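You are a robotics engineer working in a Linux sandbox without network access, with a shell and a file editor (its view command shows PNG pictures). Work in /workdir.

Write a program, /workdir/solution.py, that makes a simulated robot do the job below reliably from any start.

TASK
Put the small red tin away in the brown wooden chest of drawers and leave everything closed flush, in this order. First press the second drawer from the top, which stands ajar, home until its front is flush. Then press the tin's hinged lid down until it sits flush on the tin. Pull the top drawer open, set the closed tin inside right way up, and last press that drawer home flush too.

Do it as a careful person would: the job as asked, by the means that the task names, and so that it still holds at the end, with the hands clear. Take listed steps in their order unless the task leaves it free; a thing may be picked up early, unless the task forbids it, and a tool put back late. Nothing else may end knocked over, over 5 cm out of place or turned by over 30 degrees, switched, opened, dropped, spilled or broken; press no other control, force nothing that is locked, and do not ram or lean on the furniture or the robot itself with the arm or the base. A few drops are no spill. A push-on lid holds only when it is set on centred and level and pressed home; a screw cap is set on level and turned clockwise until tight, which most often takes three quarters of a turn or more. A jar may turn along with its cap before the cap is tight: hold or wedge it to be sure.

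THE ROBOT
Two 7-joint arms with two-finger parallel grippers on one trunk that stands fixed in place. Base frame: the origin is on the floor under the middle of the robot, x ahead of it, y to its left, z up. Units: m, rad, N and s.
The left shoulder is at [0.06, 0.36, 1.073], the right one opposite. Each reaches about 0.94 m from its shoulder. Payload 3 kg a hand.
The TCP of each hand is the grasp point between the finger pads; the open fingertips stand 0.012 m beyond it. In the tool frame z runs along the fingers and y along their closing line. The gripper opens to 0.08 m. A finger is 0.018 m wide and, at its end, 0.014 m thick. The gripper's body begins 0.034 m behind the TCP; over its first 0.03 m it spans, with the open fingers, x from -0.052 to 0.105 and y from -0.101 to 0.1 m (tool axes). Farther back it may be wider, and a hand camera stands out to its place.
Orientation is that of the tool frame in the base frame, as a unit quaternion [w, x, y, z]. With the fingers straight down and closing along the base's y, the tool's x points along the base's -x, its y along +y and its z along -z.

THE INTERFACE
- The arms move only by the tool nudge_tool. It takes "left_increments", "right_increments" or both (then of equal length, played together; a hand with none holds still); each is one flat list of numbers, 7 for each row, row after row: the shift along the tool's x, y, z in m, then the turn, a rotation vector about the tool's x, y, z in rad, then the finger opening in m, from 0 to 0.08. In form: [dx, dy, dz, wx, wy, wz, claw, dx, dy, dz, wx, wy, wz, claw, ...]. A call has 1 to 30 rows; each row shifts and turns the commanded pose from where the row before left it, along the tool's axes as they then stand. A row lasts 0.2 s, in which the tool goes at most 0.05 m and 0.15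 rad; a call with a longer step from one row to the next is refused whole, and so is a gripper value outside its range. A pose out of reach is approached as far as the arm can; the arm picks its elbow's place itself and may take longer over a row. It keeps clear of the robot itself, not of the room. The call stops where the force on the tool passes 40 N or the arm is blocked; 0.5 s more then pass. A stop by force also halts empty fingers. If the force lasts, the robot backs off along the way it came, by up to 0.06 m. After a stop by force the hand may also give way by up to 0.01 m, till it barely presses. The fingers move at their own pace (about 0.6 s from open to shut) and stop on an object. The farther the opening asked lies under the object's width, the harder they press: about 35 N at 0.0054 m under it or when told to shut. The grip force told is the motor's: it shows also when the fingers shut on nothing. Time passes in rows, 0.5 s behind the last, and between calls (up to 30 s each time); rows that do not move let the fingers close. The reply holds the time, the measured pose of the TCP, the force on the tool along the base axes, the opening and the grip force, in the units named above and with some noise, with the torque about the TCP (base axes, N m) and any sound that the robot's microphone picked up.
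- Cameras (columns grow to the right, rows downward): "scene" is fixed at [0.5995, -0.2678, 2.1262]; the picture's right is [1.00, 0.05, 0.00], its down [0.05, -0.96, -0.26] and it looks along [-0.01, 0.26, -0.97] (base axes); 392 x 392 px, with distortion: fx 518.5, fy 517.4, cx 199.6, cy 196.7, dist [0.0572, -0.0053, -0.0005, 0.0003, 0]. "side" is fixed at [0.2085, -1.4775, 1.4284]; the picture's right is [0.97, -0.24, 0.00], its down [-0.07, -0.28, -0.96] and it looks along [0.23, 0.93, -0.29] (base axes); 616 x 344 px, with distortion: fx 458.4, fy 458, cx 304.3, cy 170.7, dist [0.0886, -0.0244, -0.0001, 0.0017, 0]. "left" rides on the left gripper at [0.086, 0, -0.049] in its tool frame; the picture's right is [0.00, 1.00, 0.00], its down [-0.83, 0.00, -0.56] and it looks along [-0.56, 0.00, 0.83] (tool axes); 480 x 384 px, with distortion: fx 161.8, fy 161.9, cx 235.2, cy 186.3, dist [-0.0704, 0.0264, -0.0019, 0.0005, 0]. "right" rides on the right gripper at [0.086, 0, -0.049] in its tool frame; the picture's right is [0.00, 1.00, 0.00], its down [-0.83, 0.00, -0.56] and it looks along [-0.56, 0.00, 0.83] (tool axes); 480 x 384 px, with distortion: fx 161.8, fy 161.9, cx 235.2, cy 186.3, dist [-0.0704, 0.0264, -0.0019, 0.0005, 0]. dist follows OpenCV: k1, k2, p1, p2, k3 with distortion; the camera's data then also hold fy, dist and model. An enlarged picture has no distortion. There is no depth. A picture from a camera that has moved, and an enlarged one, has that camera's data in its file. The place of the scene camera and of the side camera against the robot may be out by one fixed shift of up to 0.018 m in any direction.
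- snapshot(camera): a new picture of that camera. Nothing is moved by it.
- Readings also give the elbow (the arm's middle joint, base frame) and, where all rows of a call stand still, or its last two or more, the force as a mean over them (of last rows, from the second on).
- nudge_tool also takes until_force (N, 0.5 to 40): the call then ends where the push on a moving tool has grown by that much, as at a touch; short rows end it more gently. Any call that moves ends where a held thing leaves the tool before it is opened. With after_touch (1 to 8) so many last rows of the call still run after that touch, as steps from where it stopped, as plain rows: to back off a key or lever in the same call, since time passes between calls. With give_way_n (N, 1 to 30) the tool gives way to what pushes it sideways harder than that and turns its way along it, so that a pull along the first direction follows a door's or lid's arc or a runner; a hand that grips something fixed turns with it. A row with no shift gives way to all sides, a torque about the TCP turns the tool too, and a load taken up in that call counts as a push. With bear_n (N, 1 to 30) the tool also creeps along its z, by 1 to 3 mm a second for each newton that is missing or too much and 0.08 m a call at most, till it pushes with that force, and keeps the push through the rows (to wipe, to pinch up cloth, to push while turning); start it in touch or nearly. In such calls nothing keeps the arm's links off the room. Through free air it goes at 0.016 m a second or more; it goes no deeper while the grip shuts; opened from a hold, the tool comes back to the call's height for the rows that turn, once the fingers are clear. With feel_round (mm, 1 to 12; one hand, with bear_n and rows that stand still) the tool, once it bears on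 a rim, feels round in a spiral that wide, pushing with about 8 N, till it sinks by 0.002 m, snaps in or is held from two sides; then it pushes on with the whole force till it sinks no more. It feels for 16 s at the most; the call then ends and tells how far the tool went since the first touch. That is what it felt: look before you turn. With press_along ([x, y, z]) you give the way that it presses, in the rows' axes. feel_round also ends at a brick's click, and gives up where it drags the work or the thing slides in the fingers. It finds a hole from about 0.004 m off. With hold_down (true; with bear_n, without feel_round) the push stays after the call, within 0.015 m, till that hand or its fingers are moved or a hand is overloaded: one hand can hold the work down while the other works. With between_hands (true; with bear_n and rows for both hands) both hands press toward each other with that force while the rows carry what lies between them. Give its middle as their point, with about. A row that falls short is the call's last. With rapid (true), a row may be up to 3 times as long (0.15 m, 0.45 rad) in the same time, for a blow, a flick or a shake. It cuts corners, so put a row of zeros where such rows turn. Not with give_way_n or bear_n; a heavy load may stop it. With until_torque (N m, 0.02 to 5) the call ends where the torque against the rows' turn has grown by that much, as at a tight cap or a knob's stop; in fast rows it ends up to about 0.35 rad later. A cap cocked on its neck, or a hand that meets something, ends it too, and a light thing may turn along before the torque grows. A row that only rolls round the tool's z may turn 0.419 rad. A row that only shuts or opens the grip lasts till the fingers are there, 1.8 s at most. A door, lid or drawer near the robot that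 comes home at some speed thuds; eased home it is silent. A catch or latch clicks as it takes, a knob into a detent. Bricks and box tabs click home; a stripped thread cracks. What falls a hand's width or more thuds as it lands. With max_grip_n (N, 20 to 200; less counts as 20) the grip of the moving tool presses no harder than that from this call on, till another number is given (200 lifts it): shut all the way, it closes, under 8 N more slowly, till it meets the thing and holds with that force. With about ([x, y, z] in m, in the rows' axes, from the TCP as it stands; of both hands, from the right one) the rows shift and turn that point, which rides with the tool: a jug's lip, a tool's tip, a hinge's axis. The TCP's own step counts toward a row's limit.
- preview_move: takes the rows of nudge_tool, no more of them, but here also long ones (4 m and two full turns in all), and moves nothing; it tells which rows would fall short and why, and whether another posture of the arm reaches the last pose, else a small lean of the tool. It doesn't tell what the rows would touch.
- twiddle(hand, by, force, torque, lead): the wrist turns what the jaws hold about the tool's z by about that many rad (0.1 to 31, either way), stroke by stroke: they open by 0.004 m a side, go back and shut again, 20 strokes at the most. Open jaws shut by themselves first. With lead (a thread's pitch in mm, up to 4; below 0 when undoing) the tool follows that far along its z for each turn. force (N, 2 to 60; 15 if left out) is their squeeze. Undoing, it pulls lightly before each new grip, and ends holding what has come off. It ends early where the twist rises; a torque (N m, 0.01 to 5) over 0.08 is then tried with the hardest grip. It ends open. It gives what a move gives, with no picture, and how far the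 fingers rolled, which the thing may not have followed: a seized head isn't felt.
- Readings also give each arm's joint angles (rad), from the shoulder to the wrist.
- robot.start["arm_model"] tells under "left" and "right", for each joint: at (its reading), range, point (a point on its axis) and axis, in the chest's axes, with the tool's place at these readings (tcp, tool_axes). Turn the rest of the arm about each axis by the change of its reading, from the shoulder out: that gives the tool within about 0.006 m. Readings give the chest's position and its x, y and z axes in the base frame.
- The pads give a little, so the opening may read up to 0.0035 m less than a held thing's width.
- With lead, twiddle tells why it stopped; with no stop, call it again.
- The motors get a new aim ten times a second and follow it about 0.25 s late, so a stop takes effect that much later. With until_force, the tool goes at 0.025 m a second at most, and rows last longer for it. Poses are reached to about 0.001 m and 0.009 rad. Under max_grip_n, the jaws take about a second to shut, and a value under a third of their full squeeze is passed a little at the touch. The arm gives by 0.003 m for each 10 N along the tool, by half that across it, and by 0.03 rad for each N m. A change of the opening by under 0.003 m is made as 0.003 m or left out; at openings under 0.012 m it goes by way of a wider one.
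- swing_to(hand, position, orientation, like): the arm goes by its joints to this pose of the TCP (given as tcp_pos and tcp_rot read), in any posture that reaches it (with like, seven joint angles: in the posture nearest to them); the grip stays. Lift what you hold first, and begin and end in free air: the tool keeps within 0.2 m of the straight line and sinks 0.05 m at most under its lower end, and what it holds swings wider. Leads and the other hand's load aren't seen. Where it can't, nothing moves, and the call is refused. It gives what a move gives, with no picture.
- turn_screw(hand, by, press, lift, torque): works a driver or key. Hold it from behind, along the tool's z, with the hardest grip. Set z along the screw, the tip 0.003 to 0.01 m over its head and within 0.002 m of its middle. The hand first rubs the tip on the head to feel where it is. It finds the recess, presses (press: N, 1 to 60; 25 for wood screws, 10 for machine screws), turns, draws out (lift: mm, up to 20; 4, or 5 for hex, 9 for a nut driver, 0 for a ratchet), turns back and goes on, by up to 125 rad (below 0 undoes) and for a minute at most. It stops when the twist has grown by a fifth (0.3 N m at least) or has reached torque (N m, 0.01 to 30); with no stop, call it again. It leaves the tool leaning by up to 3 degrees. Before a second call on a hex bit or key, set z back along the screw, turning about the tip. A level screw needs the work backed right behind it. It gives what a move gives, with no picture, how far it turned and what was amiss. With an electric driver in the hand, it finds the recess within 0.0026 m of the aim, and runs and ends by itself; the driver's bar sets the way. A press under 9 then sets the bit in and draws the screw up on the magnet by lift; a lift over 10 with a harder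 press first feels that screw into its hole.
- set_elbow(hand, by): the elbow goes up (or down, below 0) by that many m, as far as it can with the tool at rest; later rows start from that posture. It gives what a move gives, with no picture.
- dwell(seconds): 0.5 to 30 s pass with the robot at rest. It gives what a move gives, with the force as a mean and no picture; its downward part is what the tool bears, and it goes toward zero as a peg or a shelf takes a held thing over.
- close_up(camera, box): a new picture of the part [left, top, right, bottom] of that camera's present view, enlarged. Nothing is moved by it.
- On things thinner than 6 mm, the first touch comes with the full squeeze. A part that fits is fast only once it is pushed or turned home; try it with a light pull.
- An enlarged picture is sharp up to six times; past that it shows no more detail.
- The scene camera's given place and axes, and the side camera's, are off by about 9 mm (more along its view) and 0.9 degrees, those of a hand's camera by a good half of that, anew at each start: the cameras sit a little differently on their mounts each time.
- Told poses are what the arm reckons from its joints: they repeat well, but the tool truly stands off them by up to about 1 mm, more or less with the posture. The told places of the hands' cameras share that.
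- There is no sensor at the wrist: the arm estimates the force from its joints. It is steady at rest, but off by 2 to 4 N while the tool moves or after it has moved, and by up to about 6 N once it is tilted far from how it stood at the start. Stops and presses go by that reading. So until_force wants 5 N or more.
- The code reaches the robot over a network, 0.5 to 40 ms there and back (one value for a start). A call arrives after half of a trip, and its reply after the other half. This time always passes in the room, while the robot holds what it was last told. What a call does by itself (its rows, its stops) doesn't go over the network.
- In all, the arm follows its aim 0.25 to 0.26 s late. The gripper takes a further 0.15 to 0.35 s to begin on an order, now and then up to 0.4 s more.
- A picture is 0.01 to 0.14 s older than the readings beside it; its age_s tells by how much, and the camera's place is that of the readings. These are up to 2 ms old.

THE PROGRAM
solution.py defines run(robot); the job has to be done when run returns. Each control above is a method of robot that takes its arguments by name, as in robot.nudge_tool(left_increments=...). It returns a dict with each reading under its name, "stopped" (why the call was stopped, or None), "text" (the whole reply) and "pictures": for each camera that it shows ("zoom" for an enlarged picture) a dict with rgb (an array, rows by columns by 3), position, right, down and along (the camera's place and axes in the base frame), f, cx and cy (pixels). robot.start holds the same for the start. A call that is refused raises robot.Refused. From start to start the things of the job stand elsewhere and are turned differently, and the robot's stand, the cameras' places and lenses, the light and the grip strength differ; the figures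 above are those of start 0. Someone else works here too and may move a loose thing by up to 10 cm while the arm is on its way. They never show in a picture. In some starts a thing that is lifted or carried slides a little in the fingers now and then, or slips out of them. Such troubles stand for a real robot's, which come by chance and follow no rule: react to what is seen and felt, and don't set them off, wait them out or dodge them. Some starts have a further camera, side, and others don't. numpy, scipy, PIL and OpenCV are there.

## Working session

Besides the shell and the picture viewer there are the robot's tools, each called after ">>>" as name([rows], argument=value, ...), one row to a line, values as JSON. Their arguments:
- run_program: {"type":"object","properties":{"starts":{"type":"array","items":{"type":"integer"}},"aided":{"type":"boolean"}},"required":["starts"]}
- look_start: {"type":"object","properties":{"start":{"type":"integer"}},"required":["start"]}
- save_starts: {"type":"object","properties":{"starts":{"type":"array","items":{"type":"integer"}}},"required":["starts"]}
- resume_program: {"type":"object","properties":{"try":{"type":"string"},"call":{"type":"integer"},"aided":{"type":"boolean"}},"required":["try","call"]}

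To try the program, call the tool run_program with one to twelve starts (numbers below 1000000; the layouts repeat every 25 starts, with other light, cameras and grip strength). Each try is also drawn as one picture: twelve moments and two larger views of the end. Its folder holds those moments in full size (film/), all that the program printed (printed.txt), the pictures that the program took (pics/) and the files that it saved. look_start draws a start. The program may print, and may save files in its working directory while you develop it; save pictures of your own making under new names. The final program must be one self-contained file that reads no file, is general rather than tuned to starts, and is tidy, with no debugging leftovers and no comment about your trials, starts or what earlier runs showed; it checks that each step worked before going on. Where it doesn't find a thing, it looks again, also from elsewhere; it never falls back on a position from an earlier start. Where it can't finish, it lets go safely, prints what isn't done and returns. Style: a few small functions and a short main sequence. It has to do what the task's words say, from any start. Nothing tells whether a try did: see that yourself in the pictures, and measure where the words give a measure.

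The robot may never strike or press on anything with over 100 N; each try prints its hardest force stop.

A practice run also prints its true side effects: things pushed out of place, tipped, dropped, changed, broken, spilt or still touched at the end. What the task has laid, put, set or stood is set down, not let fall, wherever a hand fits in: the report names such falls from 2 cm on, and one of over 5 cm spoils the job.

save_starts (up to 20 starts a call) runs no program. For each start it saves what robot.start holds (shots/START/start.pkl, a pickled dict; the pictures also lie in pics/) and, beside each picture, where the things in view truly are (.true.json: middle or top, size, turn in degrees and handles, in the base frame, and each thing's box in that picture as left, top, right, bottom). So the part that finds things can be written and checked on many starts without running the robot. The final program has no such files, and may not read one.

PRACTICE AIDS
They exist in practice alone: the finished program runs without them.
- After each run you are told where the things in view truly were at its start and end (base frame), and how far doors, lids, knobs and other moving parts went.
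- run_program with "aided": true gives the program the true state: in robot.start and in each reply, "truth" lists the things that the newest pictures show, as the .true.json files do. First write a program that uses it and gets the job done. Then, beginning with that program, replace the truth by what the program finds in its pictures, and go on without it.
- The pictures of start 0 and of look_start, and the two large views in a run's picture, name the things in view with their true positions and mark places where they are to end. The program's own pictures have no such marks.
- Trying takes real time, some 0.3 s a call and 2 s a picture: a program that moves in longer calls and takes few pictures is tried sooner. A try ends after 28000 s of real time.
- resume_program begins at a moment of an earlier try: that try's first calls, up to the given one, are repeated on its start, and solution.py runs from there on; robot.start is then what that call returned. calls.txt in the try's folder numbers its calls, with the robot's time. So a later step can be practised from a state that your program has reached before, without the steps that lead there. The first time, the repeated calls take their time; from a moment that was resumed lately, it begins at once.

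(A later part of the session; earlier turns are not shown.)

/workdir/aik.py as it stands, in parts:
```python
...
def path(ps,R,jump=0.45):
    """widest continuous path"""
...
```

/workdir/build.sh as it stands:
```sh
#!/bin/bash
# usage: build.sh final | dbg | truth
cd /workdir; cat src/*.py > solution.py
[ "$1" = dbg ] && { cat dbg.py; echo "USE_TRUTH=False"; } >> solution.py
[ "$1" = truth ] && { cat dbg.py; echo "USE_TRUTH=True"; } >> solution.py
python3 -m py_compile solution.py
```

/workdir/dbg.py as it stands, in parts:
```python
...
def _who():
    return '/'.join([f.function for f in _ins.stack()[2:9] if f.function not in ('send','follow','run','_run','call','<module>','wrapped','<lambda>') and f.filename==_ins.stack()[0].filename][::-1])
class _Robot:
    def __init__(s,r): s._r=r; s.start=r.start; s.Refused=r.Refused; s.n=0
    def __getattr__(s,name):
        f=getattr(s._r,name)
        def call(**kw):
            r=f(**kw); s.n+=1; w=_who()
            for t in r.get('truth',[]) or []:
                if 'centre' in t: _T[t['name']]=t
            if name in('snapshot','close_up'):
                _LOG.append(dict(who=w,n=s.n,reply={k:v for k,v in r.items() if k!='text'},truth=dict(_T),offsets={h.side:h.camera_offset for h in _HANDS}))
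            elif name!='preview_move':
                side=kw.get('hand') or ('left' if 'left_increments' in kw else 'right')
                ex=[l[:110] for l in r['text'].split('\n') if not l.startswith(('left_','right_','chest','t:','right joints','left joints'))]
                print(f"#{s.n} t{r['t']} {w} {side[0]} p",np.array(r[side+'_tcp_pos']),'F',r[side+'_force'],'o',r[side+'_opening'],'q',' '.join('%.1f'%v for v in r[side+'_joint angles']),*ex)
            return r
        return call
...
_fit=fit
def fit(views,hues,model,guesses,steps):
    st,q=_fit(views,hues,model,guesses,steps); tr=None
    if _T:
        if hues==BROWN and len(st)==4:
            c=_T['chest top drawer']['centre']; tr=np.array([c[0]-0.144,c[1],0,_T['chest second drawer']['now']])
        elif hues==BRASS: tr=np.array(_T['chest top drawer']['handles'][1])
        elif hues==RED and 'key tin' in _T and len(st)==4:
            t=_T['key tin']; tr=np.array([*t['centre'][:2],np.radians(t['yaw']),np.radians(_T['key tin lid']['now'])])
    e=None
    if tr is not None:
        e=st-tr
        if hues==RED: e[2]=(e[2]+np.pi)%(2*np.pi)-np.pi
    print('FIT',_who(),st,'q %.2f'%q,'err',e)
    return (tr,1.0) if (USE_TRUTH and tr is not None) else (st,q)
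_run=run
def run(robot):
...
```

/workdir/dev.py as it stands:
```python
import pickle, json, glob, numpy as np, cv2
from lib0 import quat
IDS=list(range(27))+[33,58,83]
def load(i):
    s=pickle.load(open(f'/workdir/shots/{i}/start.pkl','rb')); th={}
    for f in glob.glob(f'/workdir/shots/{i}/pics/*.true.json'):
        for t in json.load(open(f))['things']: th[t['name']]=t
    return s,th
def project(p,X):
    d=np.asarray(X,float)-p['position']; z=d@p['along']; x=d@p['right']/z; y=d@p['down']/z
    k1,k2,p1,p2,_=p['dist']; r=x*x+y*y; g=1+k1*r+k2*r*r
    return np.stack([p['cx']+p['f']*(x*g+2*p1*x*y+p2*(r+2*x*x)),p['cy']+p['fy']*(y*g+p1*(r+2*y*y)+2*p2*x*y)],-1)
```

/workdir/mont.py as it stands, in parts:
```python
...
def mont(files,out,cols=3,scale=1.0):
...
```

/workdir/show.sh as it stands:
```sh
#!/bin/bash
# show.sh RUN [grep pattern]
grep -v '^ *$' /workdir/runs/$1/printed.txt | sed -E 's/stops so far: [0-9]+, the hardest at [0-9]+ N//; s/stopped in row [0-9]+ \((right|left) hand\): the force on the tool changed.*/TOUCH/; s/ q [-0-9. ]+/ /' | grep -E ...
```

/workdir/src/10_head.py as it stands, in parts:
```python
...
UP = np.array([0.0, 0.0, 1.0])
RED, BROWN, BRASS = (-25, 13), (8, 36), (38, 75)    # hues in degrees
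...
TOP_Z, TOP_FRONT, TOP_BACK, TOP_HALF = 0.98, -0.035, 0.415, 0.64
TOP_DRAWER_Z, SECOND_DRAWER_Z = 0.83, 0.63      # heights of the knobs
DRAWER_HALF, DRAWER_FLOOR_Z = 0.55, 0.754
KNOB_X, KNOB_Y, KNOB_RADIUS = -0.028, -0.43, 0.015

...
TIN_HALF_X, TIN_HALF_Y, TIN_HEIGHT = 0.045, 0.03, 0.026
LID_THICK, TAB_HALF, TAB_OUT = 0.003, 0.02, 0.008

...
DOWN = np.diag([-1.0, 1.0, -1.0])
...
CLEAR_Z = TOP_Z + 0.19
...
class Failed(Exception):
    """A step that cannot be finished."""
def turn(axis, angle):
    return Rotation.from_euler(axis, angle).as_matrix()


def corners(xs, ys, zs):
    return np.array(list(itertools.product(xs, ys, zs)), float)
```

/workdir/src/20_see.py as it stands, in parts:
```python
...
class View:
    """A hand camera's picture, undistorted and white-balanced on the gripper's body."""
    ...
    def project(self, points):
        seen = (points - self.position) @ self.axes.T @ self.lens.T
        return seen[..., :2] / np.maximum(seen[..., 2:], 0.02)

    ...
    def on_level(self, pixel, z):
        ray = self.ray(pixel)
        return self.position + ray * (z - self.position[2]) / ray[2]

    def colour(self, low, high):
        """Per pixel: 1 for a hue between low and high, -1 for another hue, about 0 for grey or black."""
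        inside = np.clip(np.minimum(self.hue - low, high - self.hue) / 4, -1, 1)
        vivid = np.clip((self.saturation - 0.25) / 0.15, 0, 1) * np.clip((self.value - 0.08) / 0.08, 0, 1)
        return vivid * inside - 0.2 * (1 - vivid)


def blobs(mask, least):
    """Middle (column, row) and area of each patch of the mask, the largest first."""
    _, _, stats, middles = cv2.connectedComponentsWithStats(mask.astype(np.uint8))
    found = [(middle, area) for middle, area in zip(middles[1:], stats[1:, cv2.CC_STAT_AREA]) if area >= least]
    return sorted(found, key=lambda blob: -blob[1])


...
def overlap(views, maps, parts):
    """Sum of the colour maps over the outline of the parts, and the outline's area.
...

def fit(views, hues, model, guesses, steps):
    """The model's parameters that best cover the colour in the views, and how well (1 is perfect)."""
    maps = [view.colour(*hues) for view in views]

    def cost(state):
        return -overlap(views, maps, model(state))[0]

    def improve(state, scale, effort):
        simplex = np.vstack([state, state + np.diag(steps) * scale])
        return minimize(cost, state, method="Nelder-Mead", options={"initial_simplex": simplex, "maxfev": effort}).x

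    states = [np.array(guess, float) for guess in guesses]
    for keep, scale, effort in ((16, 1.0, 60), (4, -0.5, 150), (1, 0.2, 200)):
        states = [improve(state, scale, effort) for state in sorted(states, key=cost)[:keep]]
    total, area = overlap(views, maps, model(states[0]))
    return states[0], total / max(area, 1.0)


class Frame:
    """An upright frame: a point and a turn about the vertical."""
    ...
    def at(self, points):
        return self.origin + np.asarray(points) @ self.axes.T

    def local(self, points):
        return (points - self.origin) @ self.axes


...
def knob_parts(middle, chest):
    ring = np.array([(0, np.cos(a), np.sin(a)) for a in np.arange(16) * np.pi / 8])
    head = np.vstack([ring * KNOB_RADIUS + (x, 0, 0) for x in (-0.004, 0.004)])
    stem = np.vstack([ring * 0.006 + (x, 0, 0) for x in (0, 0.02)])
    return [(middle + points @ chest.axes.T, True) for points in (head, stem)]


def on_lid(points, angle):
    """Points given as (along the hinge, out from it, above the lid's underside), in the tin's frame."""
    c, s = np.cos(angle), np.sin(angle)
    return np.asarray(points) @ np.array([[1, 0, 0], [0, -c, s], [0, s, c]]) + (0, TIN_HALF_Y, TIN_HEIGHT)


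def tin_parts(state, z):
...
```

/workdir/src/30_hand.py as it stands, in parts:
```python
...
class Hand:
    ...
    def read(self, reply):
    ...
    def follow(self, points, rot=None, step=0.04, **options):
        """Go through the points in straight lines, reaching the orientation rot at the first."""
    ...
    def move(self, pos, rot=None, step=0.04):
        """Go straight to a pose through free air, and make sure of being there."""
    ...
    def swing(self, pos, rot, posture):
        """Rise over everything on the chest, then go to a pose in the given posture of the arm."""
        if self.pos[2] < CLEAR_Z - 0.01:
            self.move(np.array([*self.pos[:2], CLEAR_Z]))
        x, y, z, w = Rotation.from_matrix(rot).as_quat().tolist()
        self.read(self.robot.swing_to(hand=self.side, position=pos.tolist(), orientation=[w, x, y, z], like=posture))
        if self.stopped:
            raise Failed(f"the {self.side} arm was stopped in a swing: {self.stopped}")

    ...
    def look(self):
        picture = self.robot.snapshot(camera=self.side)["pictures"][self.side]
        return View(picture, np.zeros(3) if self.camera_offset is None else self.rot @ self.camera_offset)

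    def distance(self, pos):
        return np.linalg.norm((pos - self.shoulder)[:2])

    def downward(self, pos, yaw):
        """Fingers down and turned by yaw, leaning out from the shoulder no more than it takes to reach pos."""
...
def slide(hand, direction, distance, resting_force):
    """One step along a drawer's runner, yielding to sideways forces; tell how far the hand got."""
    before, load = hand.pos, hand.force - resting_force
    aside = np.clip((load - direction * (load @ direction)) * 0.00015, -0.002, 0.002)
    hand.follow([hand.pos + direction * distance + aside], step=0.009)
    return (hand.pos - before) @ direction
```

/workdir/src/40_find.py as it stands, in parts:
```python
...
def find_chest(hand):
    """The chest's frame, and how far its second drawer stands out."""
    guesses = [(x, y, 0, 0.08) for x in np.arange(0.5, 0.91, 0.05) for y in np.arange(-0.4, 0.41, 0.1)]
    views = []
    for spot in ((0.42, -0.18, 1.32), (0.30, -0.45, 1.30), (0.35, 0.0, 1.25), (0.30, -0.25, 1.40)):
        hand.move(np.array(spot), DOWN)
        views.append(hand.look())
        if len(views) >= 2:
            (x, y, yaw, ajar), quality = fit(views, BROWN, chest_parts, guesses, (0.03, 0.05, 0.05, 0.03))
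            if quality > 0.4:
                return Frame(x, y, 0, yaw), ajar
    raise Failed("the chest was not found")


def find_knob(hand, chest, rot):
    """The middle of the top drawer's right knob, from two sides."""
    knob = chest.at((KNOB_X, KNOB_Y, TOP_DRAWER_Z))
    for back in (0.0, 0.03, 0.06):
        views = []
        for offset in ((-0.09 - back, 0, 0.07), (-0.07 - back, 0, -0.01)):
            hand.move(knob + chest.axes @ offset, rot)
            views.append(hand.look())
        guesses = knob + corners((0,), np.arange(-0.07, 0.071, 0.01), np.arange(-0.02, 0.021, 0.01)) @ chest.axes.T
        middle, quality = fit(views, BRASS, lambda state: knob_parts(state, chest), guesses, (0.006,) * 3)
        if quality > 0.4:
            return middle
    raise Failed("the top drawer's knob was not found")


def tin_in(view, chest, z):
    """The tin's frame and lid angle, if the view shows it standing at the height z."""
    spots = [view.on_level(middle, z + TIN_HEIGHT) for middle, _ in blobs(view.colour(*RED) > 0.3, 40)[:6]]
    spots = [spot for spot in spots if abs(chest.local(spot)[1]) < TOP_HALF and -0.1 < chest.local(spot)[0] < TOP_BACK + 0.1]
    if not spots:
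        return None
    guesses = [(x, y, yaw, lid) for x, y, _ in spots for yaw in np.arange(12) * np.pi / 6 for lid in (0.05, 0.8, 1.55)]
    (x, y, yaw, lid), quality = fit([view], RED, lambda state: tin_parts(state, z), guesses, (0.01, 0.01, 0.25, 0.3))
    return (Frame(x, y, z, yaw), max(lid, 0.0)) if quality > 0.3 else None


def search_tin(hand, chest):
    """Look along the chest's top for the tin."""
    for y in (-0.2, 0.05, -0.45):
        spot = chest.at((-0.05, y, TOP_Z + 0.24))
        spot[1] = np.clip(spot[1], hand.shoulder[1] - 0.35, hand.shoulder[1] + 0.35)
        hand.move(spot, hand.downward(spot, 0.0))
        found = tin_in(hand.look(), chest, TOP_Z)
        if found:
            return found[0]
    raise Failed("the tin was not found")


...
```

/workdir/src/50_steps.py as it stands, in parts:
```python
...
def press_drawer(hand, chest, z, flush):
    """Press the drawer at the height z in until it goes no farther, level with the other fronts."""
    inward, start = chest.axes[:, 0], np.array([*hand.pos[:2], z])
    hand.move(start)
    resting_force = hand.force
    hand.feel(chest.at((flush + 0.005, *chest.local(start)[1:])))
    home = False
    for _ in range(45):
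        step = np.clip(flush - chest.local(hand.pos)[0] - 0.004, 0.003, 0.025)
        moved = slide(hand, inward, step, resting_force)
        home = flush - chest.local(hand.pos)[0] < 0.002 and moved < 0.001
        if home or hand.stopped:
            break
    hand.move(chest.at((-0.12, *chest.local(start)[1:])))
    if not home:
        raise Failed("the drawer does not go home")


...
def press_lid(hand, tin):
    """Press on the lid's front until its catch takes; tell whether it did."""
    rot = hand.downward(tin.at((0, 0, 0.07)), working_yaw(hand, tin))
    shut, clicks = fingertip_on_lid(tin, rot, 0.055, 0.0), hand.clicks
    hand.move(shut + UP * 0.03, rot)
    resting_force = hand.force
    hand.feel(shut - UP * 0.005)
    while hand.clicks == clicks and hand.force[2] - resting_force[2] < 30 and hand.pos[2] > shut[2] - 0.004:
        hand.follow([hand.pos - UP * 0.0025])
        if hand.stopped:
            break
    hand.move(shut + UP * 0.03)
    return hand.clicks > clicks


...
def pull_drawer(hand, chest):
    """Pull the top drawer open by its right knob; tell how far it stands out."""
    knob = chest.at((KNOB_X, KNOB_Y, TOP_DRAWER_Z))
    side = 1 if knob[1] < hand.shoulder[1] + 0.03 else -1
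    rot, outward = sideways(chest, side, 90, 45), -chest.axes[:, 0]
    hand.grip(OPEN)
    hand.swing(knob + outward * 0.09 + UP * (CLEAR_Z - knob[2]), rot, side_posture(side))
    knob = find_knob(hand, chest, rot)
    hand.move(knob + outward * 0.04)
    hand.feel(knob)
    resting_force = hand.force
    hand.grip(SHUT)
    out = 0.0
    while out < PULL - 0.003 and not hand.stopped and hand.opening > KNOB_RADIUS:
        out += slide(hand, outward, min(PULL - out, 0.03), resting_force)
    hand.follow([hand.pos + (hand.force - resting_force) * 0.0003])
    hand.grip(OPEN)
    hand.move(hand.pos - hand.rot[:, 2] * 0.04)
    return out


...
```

```bash
cd /workdir && sed -i "s/print('FIT',_who(),st,'q %.2f'%q/print('FIT',_who(),st,'Q%.2f'%q/" dbg.py && ls runs runs/006_start0 && cat /tmp/t.py; cat mont.py; nproc; python3 - <<'E'
import pickle,glob
for f in sorted(glob.glob('runs/*/log.pkl')):
    L=pickle.load(open(f,'rb')); print(f,[(l['who'].split('/')[-2],l['n']) for l in L])
E
```

```text
runs:
003_start0
004_start0
005_start4
005_start8
006_start0
006_start19

runs/006_start0:
calls.txt
film
film.png
log.pkl
pics
printed.txt
solution.py
import sys,time; sys.path.insert(0,'/workdir')
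from dev import load,IDS,quat
from mont import mont
exec(open('/workdir/src/10_head.py').read()+open('/workdir/src/20_see.py').read())
np.set_printoptions(precision=3,suppress=True,linewidth=170)
def draw(v,parts,m=None):
    im=np.clip(v.rgb[...,::-1]*170,0,255).astype(np.uint8).copy()
    if m is not None: im=np.repeat((m[...,None]*127+127).astype(np.uint8),3,2).copy()
    for p,_ in parts: cv2.polylines(im,[cv2.convexHull(np.round(v.project(p)*16).astype(np.int32))],True,(0,255,0),1,cv2.LINE_AA,4)
    return im
ims=[];E=[]
for i in IDS:
    s,th=load(i); p=s['pictures']['right']; v=View(p,0); R=quat(s['right_tcp_rot'])
    off=s['right_tcp_pos']+R@PAD_MIDDLE-pad_middle(v); v=View(p,off)
    t0=time.time()
    st,q=fit([v],(8,33),chest_parts,[(x,y,0,0.08) for x in np.arange(0.5,0.91,0.05) for y in np.arange(-0.4,0.41,0.1)],(0.03,0.05,0.05,0.03))
    c=th['chest top drawer']['centre']; tr=np.array([c[0]-0.144,c[1],0,0.08]); t1=time.time()
    t=th['key tin']; tt=np.array([*t['centre'][:2],np.radians(t['yaw']),np.pi/2])
    g=tt[:2]+0.01
    s2,q2=fit([v],(-25,13),lambda x:tin_parts(x,0.98),[(*g,a,l) for a in np.arange(12)*np.pi/6 for l in(0,0.8,1.57)],(0.01,0.01,0.25,0.3))
    e=s2-tt; e[2]=(e[2]+np.pi)%(2*np.pi)-np.pi; E.append(np.r_[st-tr,q,e,q2])
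    if i in (0,6,8): ims+= [draw(v,chest_parts(tr),v.colour(8,33))]
    if i<8 or abs(e[2])>0.2: print(i,st-tr,round(q,2),e,round(q2,2),round(t1-t0,1),round(time.time()-t1,1))
E=np.array(E); print(E.mean(0),E.std(0),E.min(0),E.max(0),sep='\n')
mont(ims,'v/m.png',3,1)
import sys, cv2, numpy as np, glob, os
def mont(files,out,cols=3,scale=1.0):
    ims=[]
    for f in files:
        im=cv2.imread(f) if isinstance(f,str) else f
        if scale!=1: im=cv2.resize(im,None,fx=scale,fy=scale,interpolation=cv2.INTER_AREA if scale<1 else cv2.INTER_CUBIC)
        if isinstance(f,str): cv2.putText(im,os.path.basename(f)[:-4],(4,14),0,0.45,(0,255,255),1)
        ims.append(im)
    h=max(i.shape[0] for i in ims); w=max(i.shape[1] for i in ims)
    rows=(len(ims)+cols-1)//cols
    M=np.zeros((rows*h,cols*w,3),np.uint8)
    for k,im in enumerate(ims):
        M[k//cols*h:k//cols*h+im.shape[0],k%cols*w:k%cols*w+im.shape[1]]=im
    cv2.imwrite(out,M)
if __name__=='__main__':
    mont(sys.argv[4:],sys.argv[1],int(sys.argv[2]),float(sys.argv[3]))
2Traceback (most recent call last):
  File "<stdin>", line 3, in <module>
KeyError: 'who'
```

```bash
cd /workdir && python3 - <<'E'
import pickle,json
L=pickle.load(open('runs/006_start0/log.pkl','rb'))
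for k,v in L[-1]['truth'].items(): print(k,v)
E
./show.sh 006_start19 'press_lid|EXC|Failed' 200 | tail -20
```

```text
chest second drawer {'name': 'chest second drawer', 'centre': [0.785, -0.06, 0.604], 'handles': [[0.613, 0.37, 0.63], [0.613, -0.49, 0.63]], 'moves': 'slides', 'axis': [-1.0, 0.0, 0.0], 'now': 0.0, 'shut_open': [0.0, 0.308]}
key tin lid {'name': 'key tin lid', 'centre': [0.533, -0.059, 0.782], 'handles': [[0.533, -0.026, 0.784]], 'moves': 'turns', 'axis': [1.0, 0.0, 0.0], 'pivot': [0.533, -0.09, 0.78], 'now': -0.0, 'shut_open': [0.0, 100.0]}
chest top drawer {'name': 'chest top drawer', 'centre': [0.53, -0.06, 0.804], 'handles': [[0.358, 0.37, 0.83], [0.358, -0.49, 0.83]], 'moves': 'slides', 'axis': [-1.0, 0.0, 0.0], 'now': 0.255, 'shut_open': [0.0, 0.308]}
key tin {'name': 'key tin', 'centre': [0.533, -0.06, 0.767], 'size': [0.09, 0.06, 0.026], 'yaw': -180.0, 'tilt': 0, 'foot_top_z': [0.754, 0.78]}
motocross helmet {'name': 'motocross helmet', 'centre': [0.821, 0.446, 1.103], 'size': [0.244, 0.38, 0.247], 'yaw': -128.0, 'tilt': 0, 'foot_top_z': [0.98, 1.227]}
letter {'name': 'letter', 'centre': [0.76, 0.08, 0.981], 'size': [0.21, 0.297, 0.001], 'yaw': 12.0, 'tilt': 0, 'foot_top_z': [0.98, 0.981]}
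door key {'name': 'door key', 'centre': [0.533, -0.047, 0.758], 'size': [0.057, 0.022, 0.002], 'yaw': -180.0, 'tilt': 0, 'foot_top_z': [0.757, 0.759]}
polishing cloth {'name': 'polishing cloth', 'centre': [0.85, -0.06, 0.555], 'corners': [[0.999, 0.013, 0.555], [0.697, 0.017, 0.555], [0.7, -0.134, 0.555], [1.001, -0.137, 0.555]], 'top_z': 0.561, 'own_corners': [[0.697, 0.017, 0.555], [0.697, 0.012, 0.556], [0.999, 0.013, 0.556], [0.999, 0.013, 0.555]], 'lies_open': 0.52}
chest third drawer {'name': 'chest third drawer', 'centre': [0.785, -0.06, 0.404], 'handles': [[0.613, 0.37, 0.43], [0.613, -0.49, 0.43]], 'moves': 'slides', 'axis': [-1.0, 0.0, 0.0], 'now': 0.0, 'shut_open': [0.0, 0.308]}
payment card {'name': 'payment card', 'centre': [0.56, -0.9, 0.901], 'size': [0.085, 0.054, 0.002], 'yaw': -70.0, 'tilt': 0, 'foot_top_z': [0.9, 0.902]}
#41 t61.4 close_tin/press_lid/move r p [ 0.84  -0.229  1.055] F [1.8, -1.2, 0.0] o 0.0 
#42 t64.0 close_tin/press_lid/feel r p [ 0.841 -0.229  1.027] F [1.7, -0.3, 2.8] o 0.0 TOUCH
#43 t64.8 close_tin/press_lid r p [ 0.841 -0.229  1.026] F [2.1, -0.9, 4.4] o 0.0 
#44 t65.5 close_tin/press_lid r p [ 0.841 -0.229  1.025] F [0.4, -0.3, 6.6] o 0.0 
#45 t66.4 close_tin/press_lid r p [ 0.841 -0.228  1.025] F [2.5, -1.4, 3.3] o 0.0099 heard: click  stopped in row 1 (right hand): the force on the tool passed its limit at 40 N (the readings are from 
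#46 t67.4 close_tin/press_lid/move r p [ 0.84  -0.23   1.053] F [0.9, -0.5, 0.5] o 0.0 
EXC Traceback (most recent call last):
    raise Failed(f"the {self.side} arm does not reach {np.round(pos, 3)}")
<run_path>.Failed: the right arm does not reach [ 0.84 -0.23  1.17]
```

```bash
cd /workdir && grep -h -o 'the hardest at [0-9]* N' runs/006_start19/printed.txt | sort | uniq -c; grep -n 'passed its limit' runs/00[56]*/printed.txt | cut -c1-330; ./show.sh 006_start0 'press_drawer' 130 | tail -22; python3 - <<'E'
import pickle,glob
for f in sorted(glob.glob('runs/00[56]*/log.pkl')):
    L=pickle.load(open(f,'rb')); print(f,[(l['who'].split('/')[-2],l['n']) for l in L if 'who' in l])
E
```

```text
      6 the hardest at 40 N
runs/006_start0/printed.txt:94:#98 t150.6 press_drawer/slide r p [ 0.626 -0.15   0.83 ] F [-2.0, -0.6, -0.6] o 0.0101 q 0.6 0.7 0.0 2.1 -1.8 1.3 1.5 heard: thud stops so far: 1, the hardest at 40 N stopped in row 1 (right hand): the force on the tool passed its limit at 40 N (the readings are from after the
runs/006_start19/printed.txt:43:#45 t66.4 close_tin/press_lid r p [ 0.841 -0.228  1.025] F [2.5, -1.4, 3.3] o 0.0099 q 0.1 0.8 0.1 1.1 -0.1 1.1 0.7 heard: click stops so far: 1, the hardest at 40 N stopped in row 1 (right hand): the force on the tool passed its limit at 40 N (the readings are from after the
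#23 t34.1 press_drawer/slide r p [ 0.625 -0.149  0.659] F [-21.8, -3.4, 2.1] o 0.0 
#24 t34.9 press_drawer/slide r p [ 0.625 -0.149  0.659] F [-27.7, -3.4, 4.4] o 0.0 
#25 t36.0 press_drawer/move r p [ 0.533 -0.152  0.662] F [0.5, 0.3, -0.9] o 0.0 
#26 t36.8 press_drawer/move r p [ 0.52 -0.15  0.66] F [1.3, 0.6, 0.0] o 0.0 
#84 t133.6 press_drawer/move r p [ 0.324 -0.15   0.83 ] F [1.2, -1.0, -0.9] o 0.0 
#85 t136.8 press_drawer/feel r p [ 0.371 -0.15   0.83 ] F [-0.8, -0.6, -0.6] o 0.0 TOUCH
#86 t138.0 press_drawer/slide r p [ 0.388 -0.15   0.83 ] F [-19.9, -2.4, 2.1] o 0.0 
#87 t139.1 press_drawer/slide r p [ 0.413 -0.15   0.83 ] F [-20.3, -2.8, 0.7] o 0.0 
#88 t140.3 press_drawer/slide r p [ 0.438 -0.15   0.83 ] F [-20.4, -1.2, 0.6] o 0.0 
#89 t141.4 press_drawer/slide r p [ 0.463 -0.15   0.83 ] F [-19.8, 0.6, -0.5] o 0.0 
#90 t142.5 press_drawer/slide r p [ 0.488 -0.15   0.83 ] F [-19.7, -3.9, 2.4] o 0.0 
#91 t143.7 press_drawer/slide r p [ 0.513 -0.15   0.83 ] F [-18.8, 0.3, -0.6] o 0.0 
#92 t144.8 press_drawer/slide r p [ 0.538 -0.15   0.83 ] F [-20.3, -2.5, 0.0] o 0.0 
#93 t145.9 press_drawer/slide r p [ 0.563 -0.15   0.83 ] F [-19.4, -1.7, -0.3] o 0.0 
#94 t147.1 press_drawer/slide r p [ 0.588 -0.15   0.83 ] F [-19.9, -1.7, -1.2] o 0.0 
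#95 t148.2 press_drawer/slide r p [ 0.613 -0.15   0.83 ] F [-18.9, -2.7, -0.3] o 0.0 
#96 t148.9 press_drawer/slide r p [ 0.622 -0.15   0.83 ] F [-17.1, -0.7, 0.1] o 0.0 
#97 t149.6 press_drawer/slide r p [ 0.624 -0.15   0.83 ] F [-19.1, -2.3, -2.4] o 0.0 
#98 t150.6 press_drawer/slide r p [ 0.626 -0.15   0.83 ] F [-2.0, -0.6, -0.6] o 0.0101 heard: thud  stopped in row 1 (right hand):
#99 t151.7 press_drawer/move r p [ 0.521 -0.151  0.83 ] F [1.5, 0.1, -0.9] o 0.0 
    press_drawer(right, chest, TOP_DRAWER_Z, flush)
  File "solution.py", line 417, in press_drawer
runs/006_start0/log.pkl [('calibrate', 5), ('find_chest', 7), ('find_chest', 9), ('search_tin', 30), ('hover', 33), ('hover', 39), ('find_knob', 47), ('find_knob', 49), ('hover', 69), ('set_down', 79)]
runs/006_start19/log.pkl [('calibrate', 5), ('find_chest', 7), ('find_chest', 9), ('search_tin', 31), ('hover', 34), ('hover', 40)]
```

```bash
cd /workdir && cat > off.py <<'E'
import sys,time,pickle,glob; sys.path.insert(0,'/workdir')
from mont import mont
import os
for _f in sorted(glob.glob('/workdir/src/*.py')): exec(open(_f).read())
np.set_printoptions(precision=3,suppress=True,linewidth=170)
def quat(q): return Rotation.from_quat([*q[1:],q[0]]).as_matrix()
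def draw(v,parts,m=None,col=(0,255,0),im=None,zoom=1):
    if im is None:
        im=np.clip(v.rgb[...,::-1]*170,0,255).astype(np.uint8).copy()
        if m is not None: im=np.repeat((m[...,None]*127+127).astype(np.uint8),3,2).copy()
        if zoom!=1: im=cv2.resize(im,None,fx=zoom,fy=zoom,interpolation=cv2.INTER_CUBIC)
    for p,_ in parts: cv2.polylines(im,[cv2.convexHull(np.round(((v.project(p)+.5)*zoom-.5)*16).astype(np.int32))],True,col,1,cv2.LINE_AA,4)
    return im
def crop(im,c,r):
    c=np.round(c).astype(int); im=cv2.copyMakeBorder(im,r,r,r,r,0); c=np.clip(c,0,[im.shape[1]-2*r,im.shape[0]-2*r]); return im[c[1]:c[1]+2*r,c[0]:c[0]+2*r]
def log(run): return pickle.load(open(f'/workdir/runs/{run}/log.pkl','rb'))
def view(l):
    side=[k for k in l['reply']['pictures']][0]
    o=l['offsets'].get(side); o=np.zeros(3) if o is None else quat(l['reply'][side+'_tcp_rot'])@o
    return View(l['reply']['pictures'][side],o)
def tin_truth(l):
    t=l['truth']['key tin']; return np.array([*t['centre'][:2],np.radians(t['yaw']),np.radians(l['truth']['key tin lid']['now'])]), t['foot_top_z'][0]
E
python3 - <<'E'
from off import *
ims=[]
for r in ('006_start0','006_start19'):
    for l in log(r):
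        if l['who'].split('/')[-2] in('search_tin','hover') and l['n']<45:
            v=view(l); st,z=tin_truth(l); c=v.project(np.array([*st[:2],z+0.03]))
            ims.append(crop(draw(v,tin_parts(st,z),zoom=2),c*2,130)); ims.append(crop(draw(v,[],v.colour(*RED),zoom=2),c*2,130))
mont(ims,'v/m.png',6,1)
E
```

```text
Traceback (most recent call last):
  File "<stdin>", line 6, in <module>
  File "/workdir/off.py", line 19, in view
    o=l['offsets'].get(side); o=np.zeros(3) if o is None else quat(l['reply'][side+'_tcp_rot'])@o
                                                                   ~~~~~~~~~~^^^^^^^^^^^^^^^^^
KeyError: 'right_tcp_rot'
```

View /workdir/v/m.png

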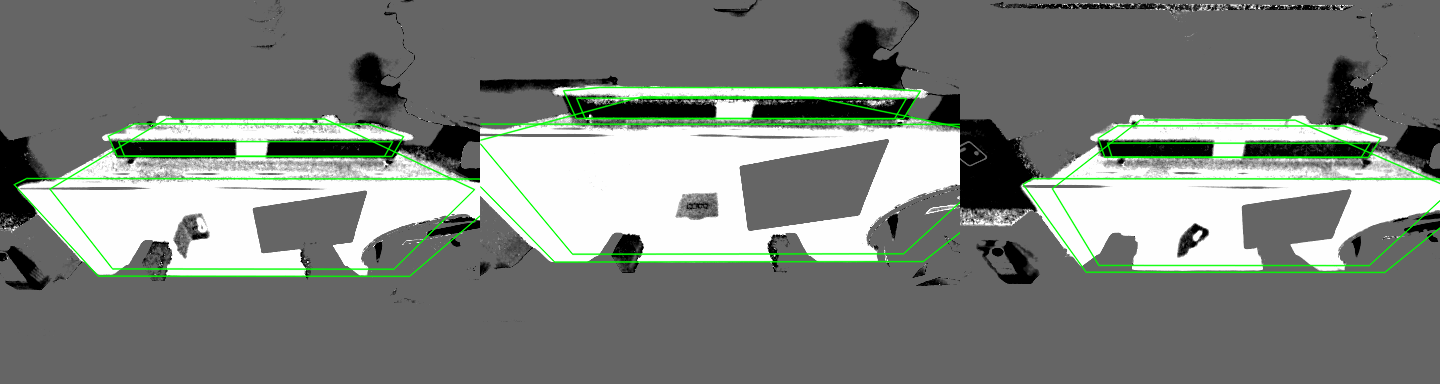

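```bash
cd /workdir && python3 - <<'E'
s=open('off.py').read()
s=s.replace("quat(l['reply'][side+'_tcp_rot'])@o","toolrot(l['reply']['pictures'][side])@o")
s+='''def toolrot(p):
    C=np.array([[0,1,0],[-0.829,0,-0.559],[-0.559,0,0.829]]); return np.array([p['right'],p['down'],p['along']]).T@C
'''
open('off.py','w').write(s)
E
python3 - <<'E'
from off import *
ims=[]
for r in ('006_start0','006_start19'):
    for l in log(r):
        if l['who'].split('/')[-2] in('search_tin','hover') and l['n']<45:
            v=view(l); st,z=tin_truth(l); c=v.project(np.array([*st[:2],z+0.03]))
            ims.append(crop(draw(v,tin_parts(st,z),zoom=2),c*2,130)); ims.append(crop(draw(v,[],v.colour(*RED),zoom=2),c*2,130))
mont(ims,'v/m.png',6,1)
E
```

```text
(no output)
```

View /workdir/v/m.png

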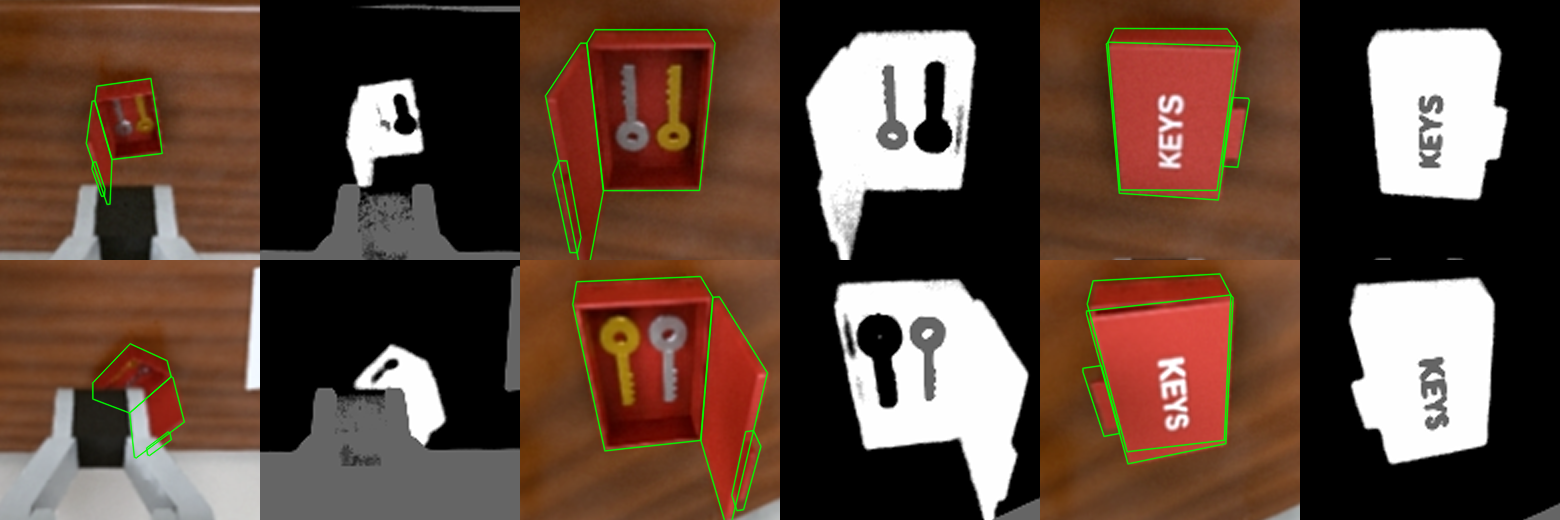

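```bash
cd /workdir && python3 - <<'E'
from dev import *
for i in range(25):
    s,th=load(i); t=th['key tin']; c=np.array(t['centre']); d=th['chest top drawer']['centre']
    br=np.degrees(np.arctan2(c[1]+0.36,c[0]-0.06))
    print(i,'face %.3f yc %.2f'%(d[0]-0.144,d[1]),'tin local %.3f %.3f'%(c[0]-d[0]+0.144,c[1]-d[1]),'yaw',t['yaw'],'dR %.3f dL %.3f'%(np.hypot(c[0]-.06,c[1]+.36),np.hypot(c[0]-.06,c[1]-.36)),'yaw-bearing %d'%((t['yaw']-br+90)%180-90), 'side' in s['pictures'])
E
```

```text
0 face 0.641 yc -0.06 tin local 0.110 -0.194 yaw -170.0 dR 0.699 dL 0.924 yaw-bearing 1 True
1 face 0.641 yc -0.06 tin local 0.086 -0.084 yaw -82.0 dR 0.701 dL 0.836 yaw-bearing 80 True
2 face 0.691 yc -0.06 tin local 0.137 -0.070 yaw -162.0 dR 0.802 dL 0.911 yaw-bearing 1 True
3 face 0.691 yc -0.11 tin local 0.134 -0.146 yaw 154.0 dR 0.772 dL 0.982 yaw-bearing -33 True
4 face 0.591 yc -0.16 tin local 0.081 -0.214 yaw 97.0 dR 0.612 dL 0.956 yaw-bearing -81 True
5 face 0.641 yc -0.11 tin local 0.196 -0.131 yaw -35.0 dR 0.786 dL 0.982 yaw-bearing -43 True
6 face 0.641 yc -0.01 tin local 0.148 -0.118 yaw 93.0 dR 0.765 dL 0.877 yaw-bearing 75 True
7 face 0.641 yc -0.11 tin local 0.160 -0.194 yaw -2.0 dR 0.743 dL 0.995 yaw-bearing -6 True
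8 face 0.591 yc 0.24 tin local 0.170 -0.174 yaw 145.0 dR 0.820 dL 0.760 yaw-bearing -66 True
9 face 0.641 yc -0.06 tin local 0.197 -0.160 yaw 137.0 dR 0.790 dL 0.970 yaw-bearing -53 True
10 face 0.641 yc -0.16 tin local 0.113 -0.216 yaw -61.0 dR 0.694 dL 1.012 yaw-bearing -59 True
11 face 0.641 yc -0.16 tin local 0.142 -0.189 yaw 163.0 dR 0.723 dL 1.013 yaw-bearing -17 True
12 face 0.691 yc -0.16 tin local 0.091 -0.192 yaw -150.0 dR 0.722 dL 1.014 yaw-bearing 29 True
13 face 0.641 yc -0.16 tin local 0.083 -0.197 yaw -137.0 dR 0.664 dL 0.977 yaw-bearing 42 True
14 face 0.641 yc -0.11 tin local 0.164 -0.193 yaw -98.0 dR 0.747 dL 0.997 yaw-bearing 77 True
15 face 0.691 yc -0.06 tin local 0.156 -0.150 yaw -19.0 dR 0.801 dL 0.972 yaw-bearing -29 True
16 face 0.641 yc -0.11 tin local 0.158 -0.097 yaw 108.0 dR 0.755 dL 0.931 yaw-bearing -83 True
17 face 0.691 yc -0.11 tin local 0.158 -0.209 yaw 70.0 dR 0.790 dL 1.041 yaw-bearing 67 True
18 face 0.641 yc -0.11 tin local 0.175 -0.165 yaw 121.0 dR 0.761 dL 0.987 yaw-bearing -65 True
19 face 0.641 yc -0.06 tin local 0.211 -0.153 yaw -32.0 dR 0.806 dL 0.978 yaw-bearing -42 True
20 face 0.641 yc -0.11 tin local 0.219 -0.157 yaw 179.0 dR 0.805 dL 1.016 yaw-bearing -7 True
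21 face 0.691 yc -0.06 tin local 0.139 -0.196 yaw 44.0 dR 0.777 dL 0.986 yaw-bearing 36 True
22 face 0.691 yc -0.11 tin local 0.093 -0.152 yaw -116.0 dR 0.731 dL 0.954 yaw-bearing 56 True
23 face 0.641 yc -0.01 tin local 0.154 -0.170 yaw -108.0 dR 0.757 dL 0.912 yaw-bearing 58 True
24 face 0.741 yc -0.11 tin local 0.131 -0.215 yaw 170.0 dR 0.813 dL 1.062 yaw-bearing -12 True
```

```bash
cd /workdir && python3 - <<'E'
from off import *
ims=[]
for r in ('006_start0',):
    for l in log(r):
        if l['who'].split('/')[-2] in('find_knob',):
            v=view(l); k=np.array(l['truth']['chest top drawer']['handles'][1]); c=v.project(k); ch=Frame(0,0,0,0)
            print(v.position-k)
            ims.append(draw(v,knob_parts(k,ch)))
            ims.append(crop(draw(v,knob_parts(k,ch),zoom=4),c*4,190)); ims.append(crop(draw(v,[],v.colour(*BRASS),zoom=4),c*4,190))
mont(ims,'v/m.png',3,1)
E
```

```text
[-0.187  0.027  0.068]
[-0.167  0.028 -0.012]
```

View /workdir/v/m.png

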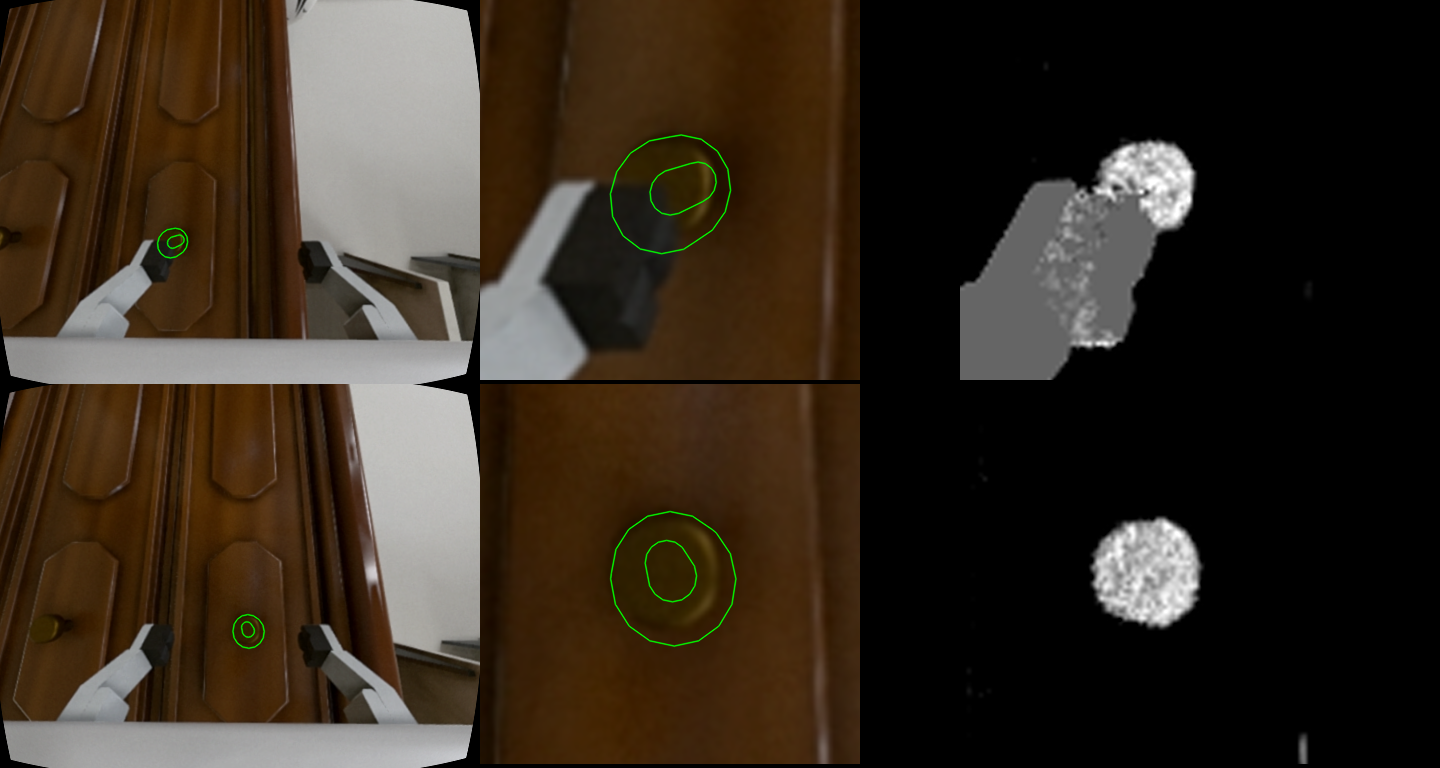

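```bash
cd /workdir && python3 - <<'E'
from off import *
# refine the tin's shape against the truth, on close views
data=[]
for r in ('006_start0','006_start19'):
    for l in log(r):
        if l['who'].split('/')[-2]=='hover':
            v=view(l); st,z=tin_truth(l); m=v.colour(*RED)
            m=np.where(ndimage.binary_erosion(ndimage.binary_fill_holes(m>0.3),iterations=2),1,m); data.append((v,m,st,z))
def parts(st,z,p):
    x,y,yaw,lid=st; tin=Frame(x,y,z,yaw); th,to,t0,t1,lt=p
    P=[corners((-TIN_HALF_X, TIN_HALF_X), (-TIN_HALF_Y, TIN_HALF_Y), (0, TIN_HEIGHT)),on_lid(corners((-TIN_HALF_X, TIN_HALF_X), (0, .06), (0, lt)), lid),on_lid(corners((-th,th),(.06,.06+to),(t0,t1)),lid)]
    return [(tin.at(q),True) for q in P]
for v,m,st,z in data:
    p0=np.array([.02,.008,0,.003,.003])
    f=lambda s:-overlap([v],[m],parts(s,z,p0))[0]
    s=st.copy()
    for sc in (1,-.3): s=minimize(f,s,method='Nelder-Mead',options={'initial_simplex':np.vstack([s,s+np.diag([.005,.005,.1,.1])*sc])}).x
    g=lambda a:-overlap([v],[m],parts(a[:4],z,a[4:]))[0]
    a=np.r_[s,p0]
    for sc in (1,-.5,.3): a=minimize(g,a,method='Nelder-Mead',options={'initial_simplex':np.vstack([a,a+np.diag([.002,.002,.03,.05,.002,.002,.002,.002,.002])*sc]),'maxfev':1500}).x
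    print('lid %.2f'%st[3],(s-st)*[1000,1000,1,1],(a[:4]-st)*[1000,1000,1,1],a[4:]*1000)
E
```

```text
lid 1.57 [ 1.108  0.1   -0.006 -0.012] [ 1.151  0.113 -0.005 -0.004] [19.181  7.557  1.674  1.678  2.934]
lid 0.10 [ 1.421  1.1    0.002 -0.086] [ 1.343  1.118  0.007 -0.047] [14.867  6.907  3.276  2.702  1.653]
lid -0.00 [ 1.323  1.646  0.01  -0.125] [ 1.258  1.515  0.01  -0.098] [15.159  6.91   6.08   5.511 -0.638]
lid 1.57 [ 1.618 -0.013  0.001 -0.017] [ 1.611 -0.053  0.    -0.   ] [16.301  7.381  1.329  1.332  2.458]
lid 0.11 [ 2.664 -0.738  0.003 -0.075] [ 2.547 -0.774 -0.004 -0.036] [14.687  6.711  3.192  2.681  1.678]
```

```bash
cd /workdir && python3 - <<'E'
import re
def sub(f,a,b):
    s=open(f).read(); assert s.count(a)==1,(f,a,s.count(a)); open(f,'w').write(s.replace(a,b))
sub('src/10_head.py',"LID_THICK, TAB_HALF, TAB_OUT = 0.003, 0.02, 0.008","LID_THICK, TAB_HALF, TAB_OUT = 0.0025, 0.015, 0.007")
sub('src/10_head.py',"-0.028, -0.43, 0.015","-0.028, -0.43, 0.014")
sub('src/20_see.py','''        return vivid * inside - 0.2 * (1 - vivid)
''','''        return vivid * inside - 0.2 * (1 - vivid)


def filled(colours):
    """The colour map with the holes in its patches closed."""
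    return np.where(ndimage.binary_erosion(ndimage.binary_fill_holes(colours > 0.3), iterations=2), 1.0, colours)
''')
sub('src/20_see.py','''def fit(views, hues, model, guesses, steps):
    """The model's parameters that best cover the colour in the views, and how well (1 is perfect)."""
    maps = [view.colour(*hues) for view in views]

''','''def fit(views, maps, model, guesses, steps):
    """The model's parameters that best cover the views' colour maps, and how well (1 is perfect)."""
''')
sub('src/30_hand.py','''            self.move(np.array([*self.pos[:2], CLEAR_Z]))
''','''            near = self.shoulder + (self.pos - self.shoulder) * min(1.0, 0.68 / self.distance(self.pos))
            self.move(np.array([*near[:2], CLEAR_Z]))
''')
sub('src/30_hand.py','''    hand.follow([hand.pos + direction * distance + aside], step=0.009)
''','''    hand.follow([hand.pos + direction * distance + aside], step=max(distance / 3, 0.0007))
''')
sub('src/40_find.py',"fit(views, BROWN, chest_parts,","fit(views, [view.colour(*BROWN) for view in views], chest_parts,")
s=open('src/40_find.py').read()
a=s.index('def find_knob'); b=s.index('def tin_in')
s=s[:a]+'''def find_knob(hand, chest, out, rot):
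    """The middle of the top drawer's right knob, with the drawer that far out."""
    knob = chest.at((KNOB_X - out, KNOB_Y, TOP_DRAWER_Z))

    def middle(state):
        return knob + chest.axes @ (0, *state)

    guesses = corners(np.arange(-0.07, 0.071, 0.01), np.arange(-0.02, 0.021, 0.01))
    for offset in ((-0.07, 0, 0), (-0.09, 0.03, 0), (-0.09, -0.03, 0), (-0.05, 0, 0.01)):
        hand.move(knob + chest.axes @ offset, rot)
        view = hand.look()
        state, quality = fit([view], [view.colour(*BRASS)], lambda s: knob_parts(middle(s), chest), guesses, (0.006, 0.006))
        if quality > 0.4:
            return middle(state)
    raise Failed("the top drawer's knob was not found")


'''+s[b:]
open('src/40_find.py','w').write(s)
sub('src/40_find.py','''    spots = [view.on_level(middle, z + TIN_HEIGHT) for middle, _ in blobs(view.colour(*RED) > 0.3, 40)[:6]]''','''    red = filled(view.colour(*RED))
    spots = [view.on_level(middle, z + TIN_HEIGHT) for middle, _ in blobs(red > 0.3, 40)[:6]]''')
sub('src/40_find.py',"fit([view], RED, lambda","fit([view], [red], lambda")
sub('src/40_find.py','''        spot = chest.at((-0.05, y, TOP_Z + 0.24))
        spot[1] = np.clip(spot[1], hand.shoulder[1] - 0.35, hand.shoulder[1] + 0.35)
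        hand.move(spot, hand.downward(spot, 0.0))
''','''        spot = chest.at((-0.08, y, TOP_Z + 0.24))
        spot[1] = np.clip(spot[1], hand.shoulder[1] - 0.35, hand.shoulder[1] + 0.35)
        hand.move(spot, turn("y", -0.3) @ DOWN)
''')
sub('src/50_steps.py','''        step = np.clip(flush - chest.local(hand.pos)[0] - 0.004, 0.003, 0.025)
        moved = slide(hand, inward, step, resting_force)
        home = flush - chest.local(hand.pos)[0] < 0.002 and moved < 0.001
''','''        step = np.clip(flush - chest.local(hand.pos)[0] - 0.006, 0.002, 0.025)
        moved = slide(hand, inward, step, resting_force)
        home = flush - chest.local(hand.pos)[0] < 0.003 and (moved < 0.0007 or hand.stopped)
''')
sub('src/50_steps.py','''        hand.follow([hand.pos - UP * 0.0025])
''','''        hand.follow([hand.pos - UP * 0.002], step=0.0007)
''')
sub('src/50_steps.py',"knob = find_knob(hand, chest, rot)","knob = find_knob(hand, chest, 0.0, rot)")
s=open('dbg.py').read()
a=s.index('def fit(views'); b=s.index('_run=run')
s=s[:a]+'''def fit(views,maps,model,guesses,steps):
    st,q=_fit(views,maps,model,guesses,steps); e=None; w=_who()
    if _T:
        if 'find_chest' in w:
            c=_T['chest top drawer']['centre']; e=st-np.array([c[0]-0.144,c[1],0,_T['chest second drawer']['now']])
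        elif 'find_knob' in w: e=model(st)[0][0].mean(0)-np.array(_T['chest top drawer']['handles'][1])
        elif 'key tin' in _T and len(st)==4:
            t=_T['key tin']; e=st-np.array([*t['centre'][:2],np.radians(t['yaw']),np.radians(_T['key tin lid']['now'])]); e[2]=(e[2]+np.pi)%(2*np.pi)-np.pi
    print('FIT',w,st,'Q%.2f'%q,'err',e)
    return st,q
'''+s[b:]
s=s.replace("""'q',' '.join('%.1f'%v for v in r[side+'_joint angles']),*ex)""","""'q',' '.join('%.1f'%v for v in r[side+'_joint angles']),*ex,_tin())""")
s=s.replace("class _Robot:","""def _tin():
    t=_T.get('key tin')
    if not t: return ''
    k=(tuple(t['centre']),t['yaw'],t.get('tilt'),_T.get('key tin lid',{}).get('now'))
    if _T.get('_last')==k: return ''
    _T['_last']=k; return 'TIN %s'%(k,)
class _Robot:""")
open('dbg.py','w').write(s)
E
./build.sh dbg
```

```text
(no output)
```

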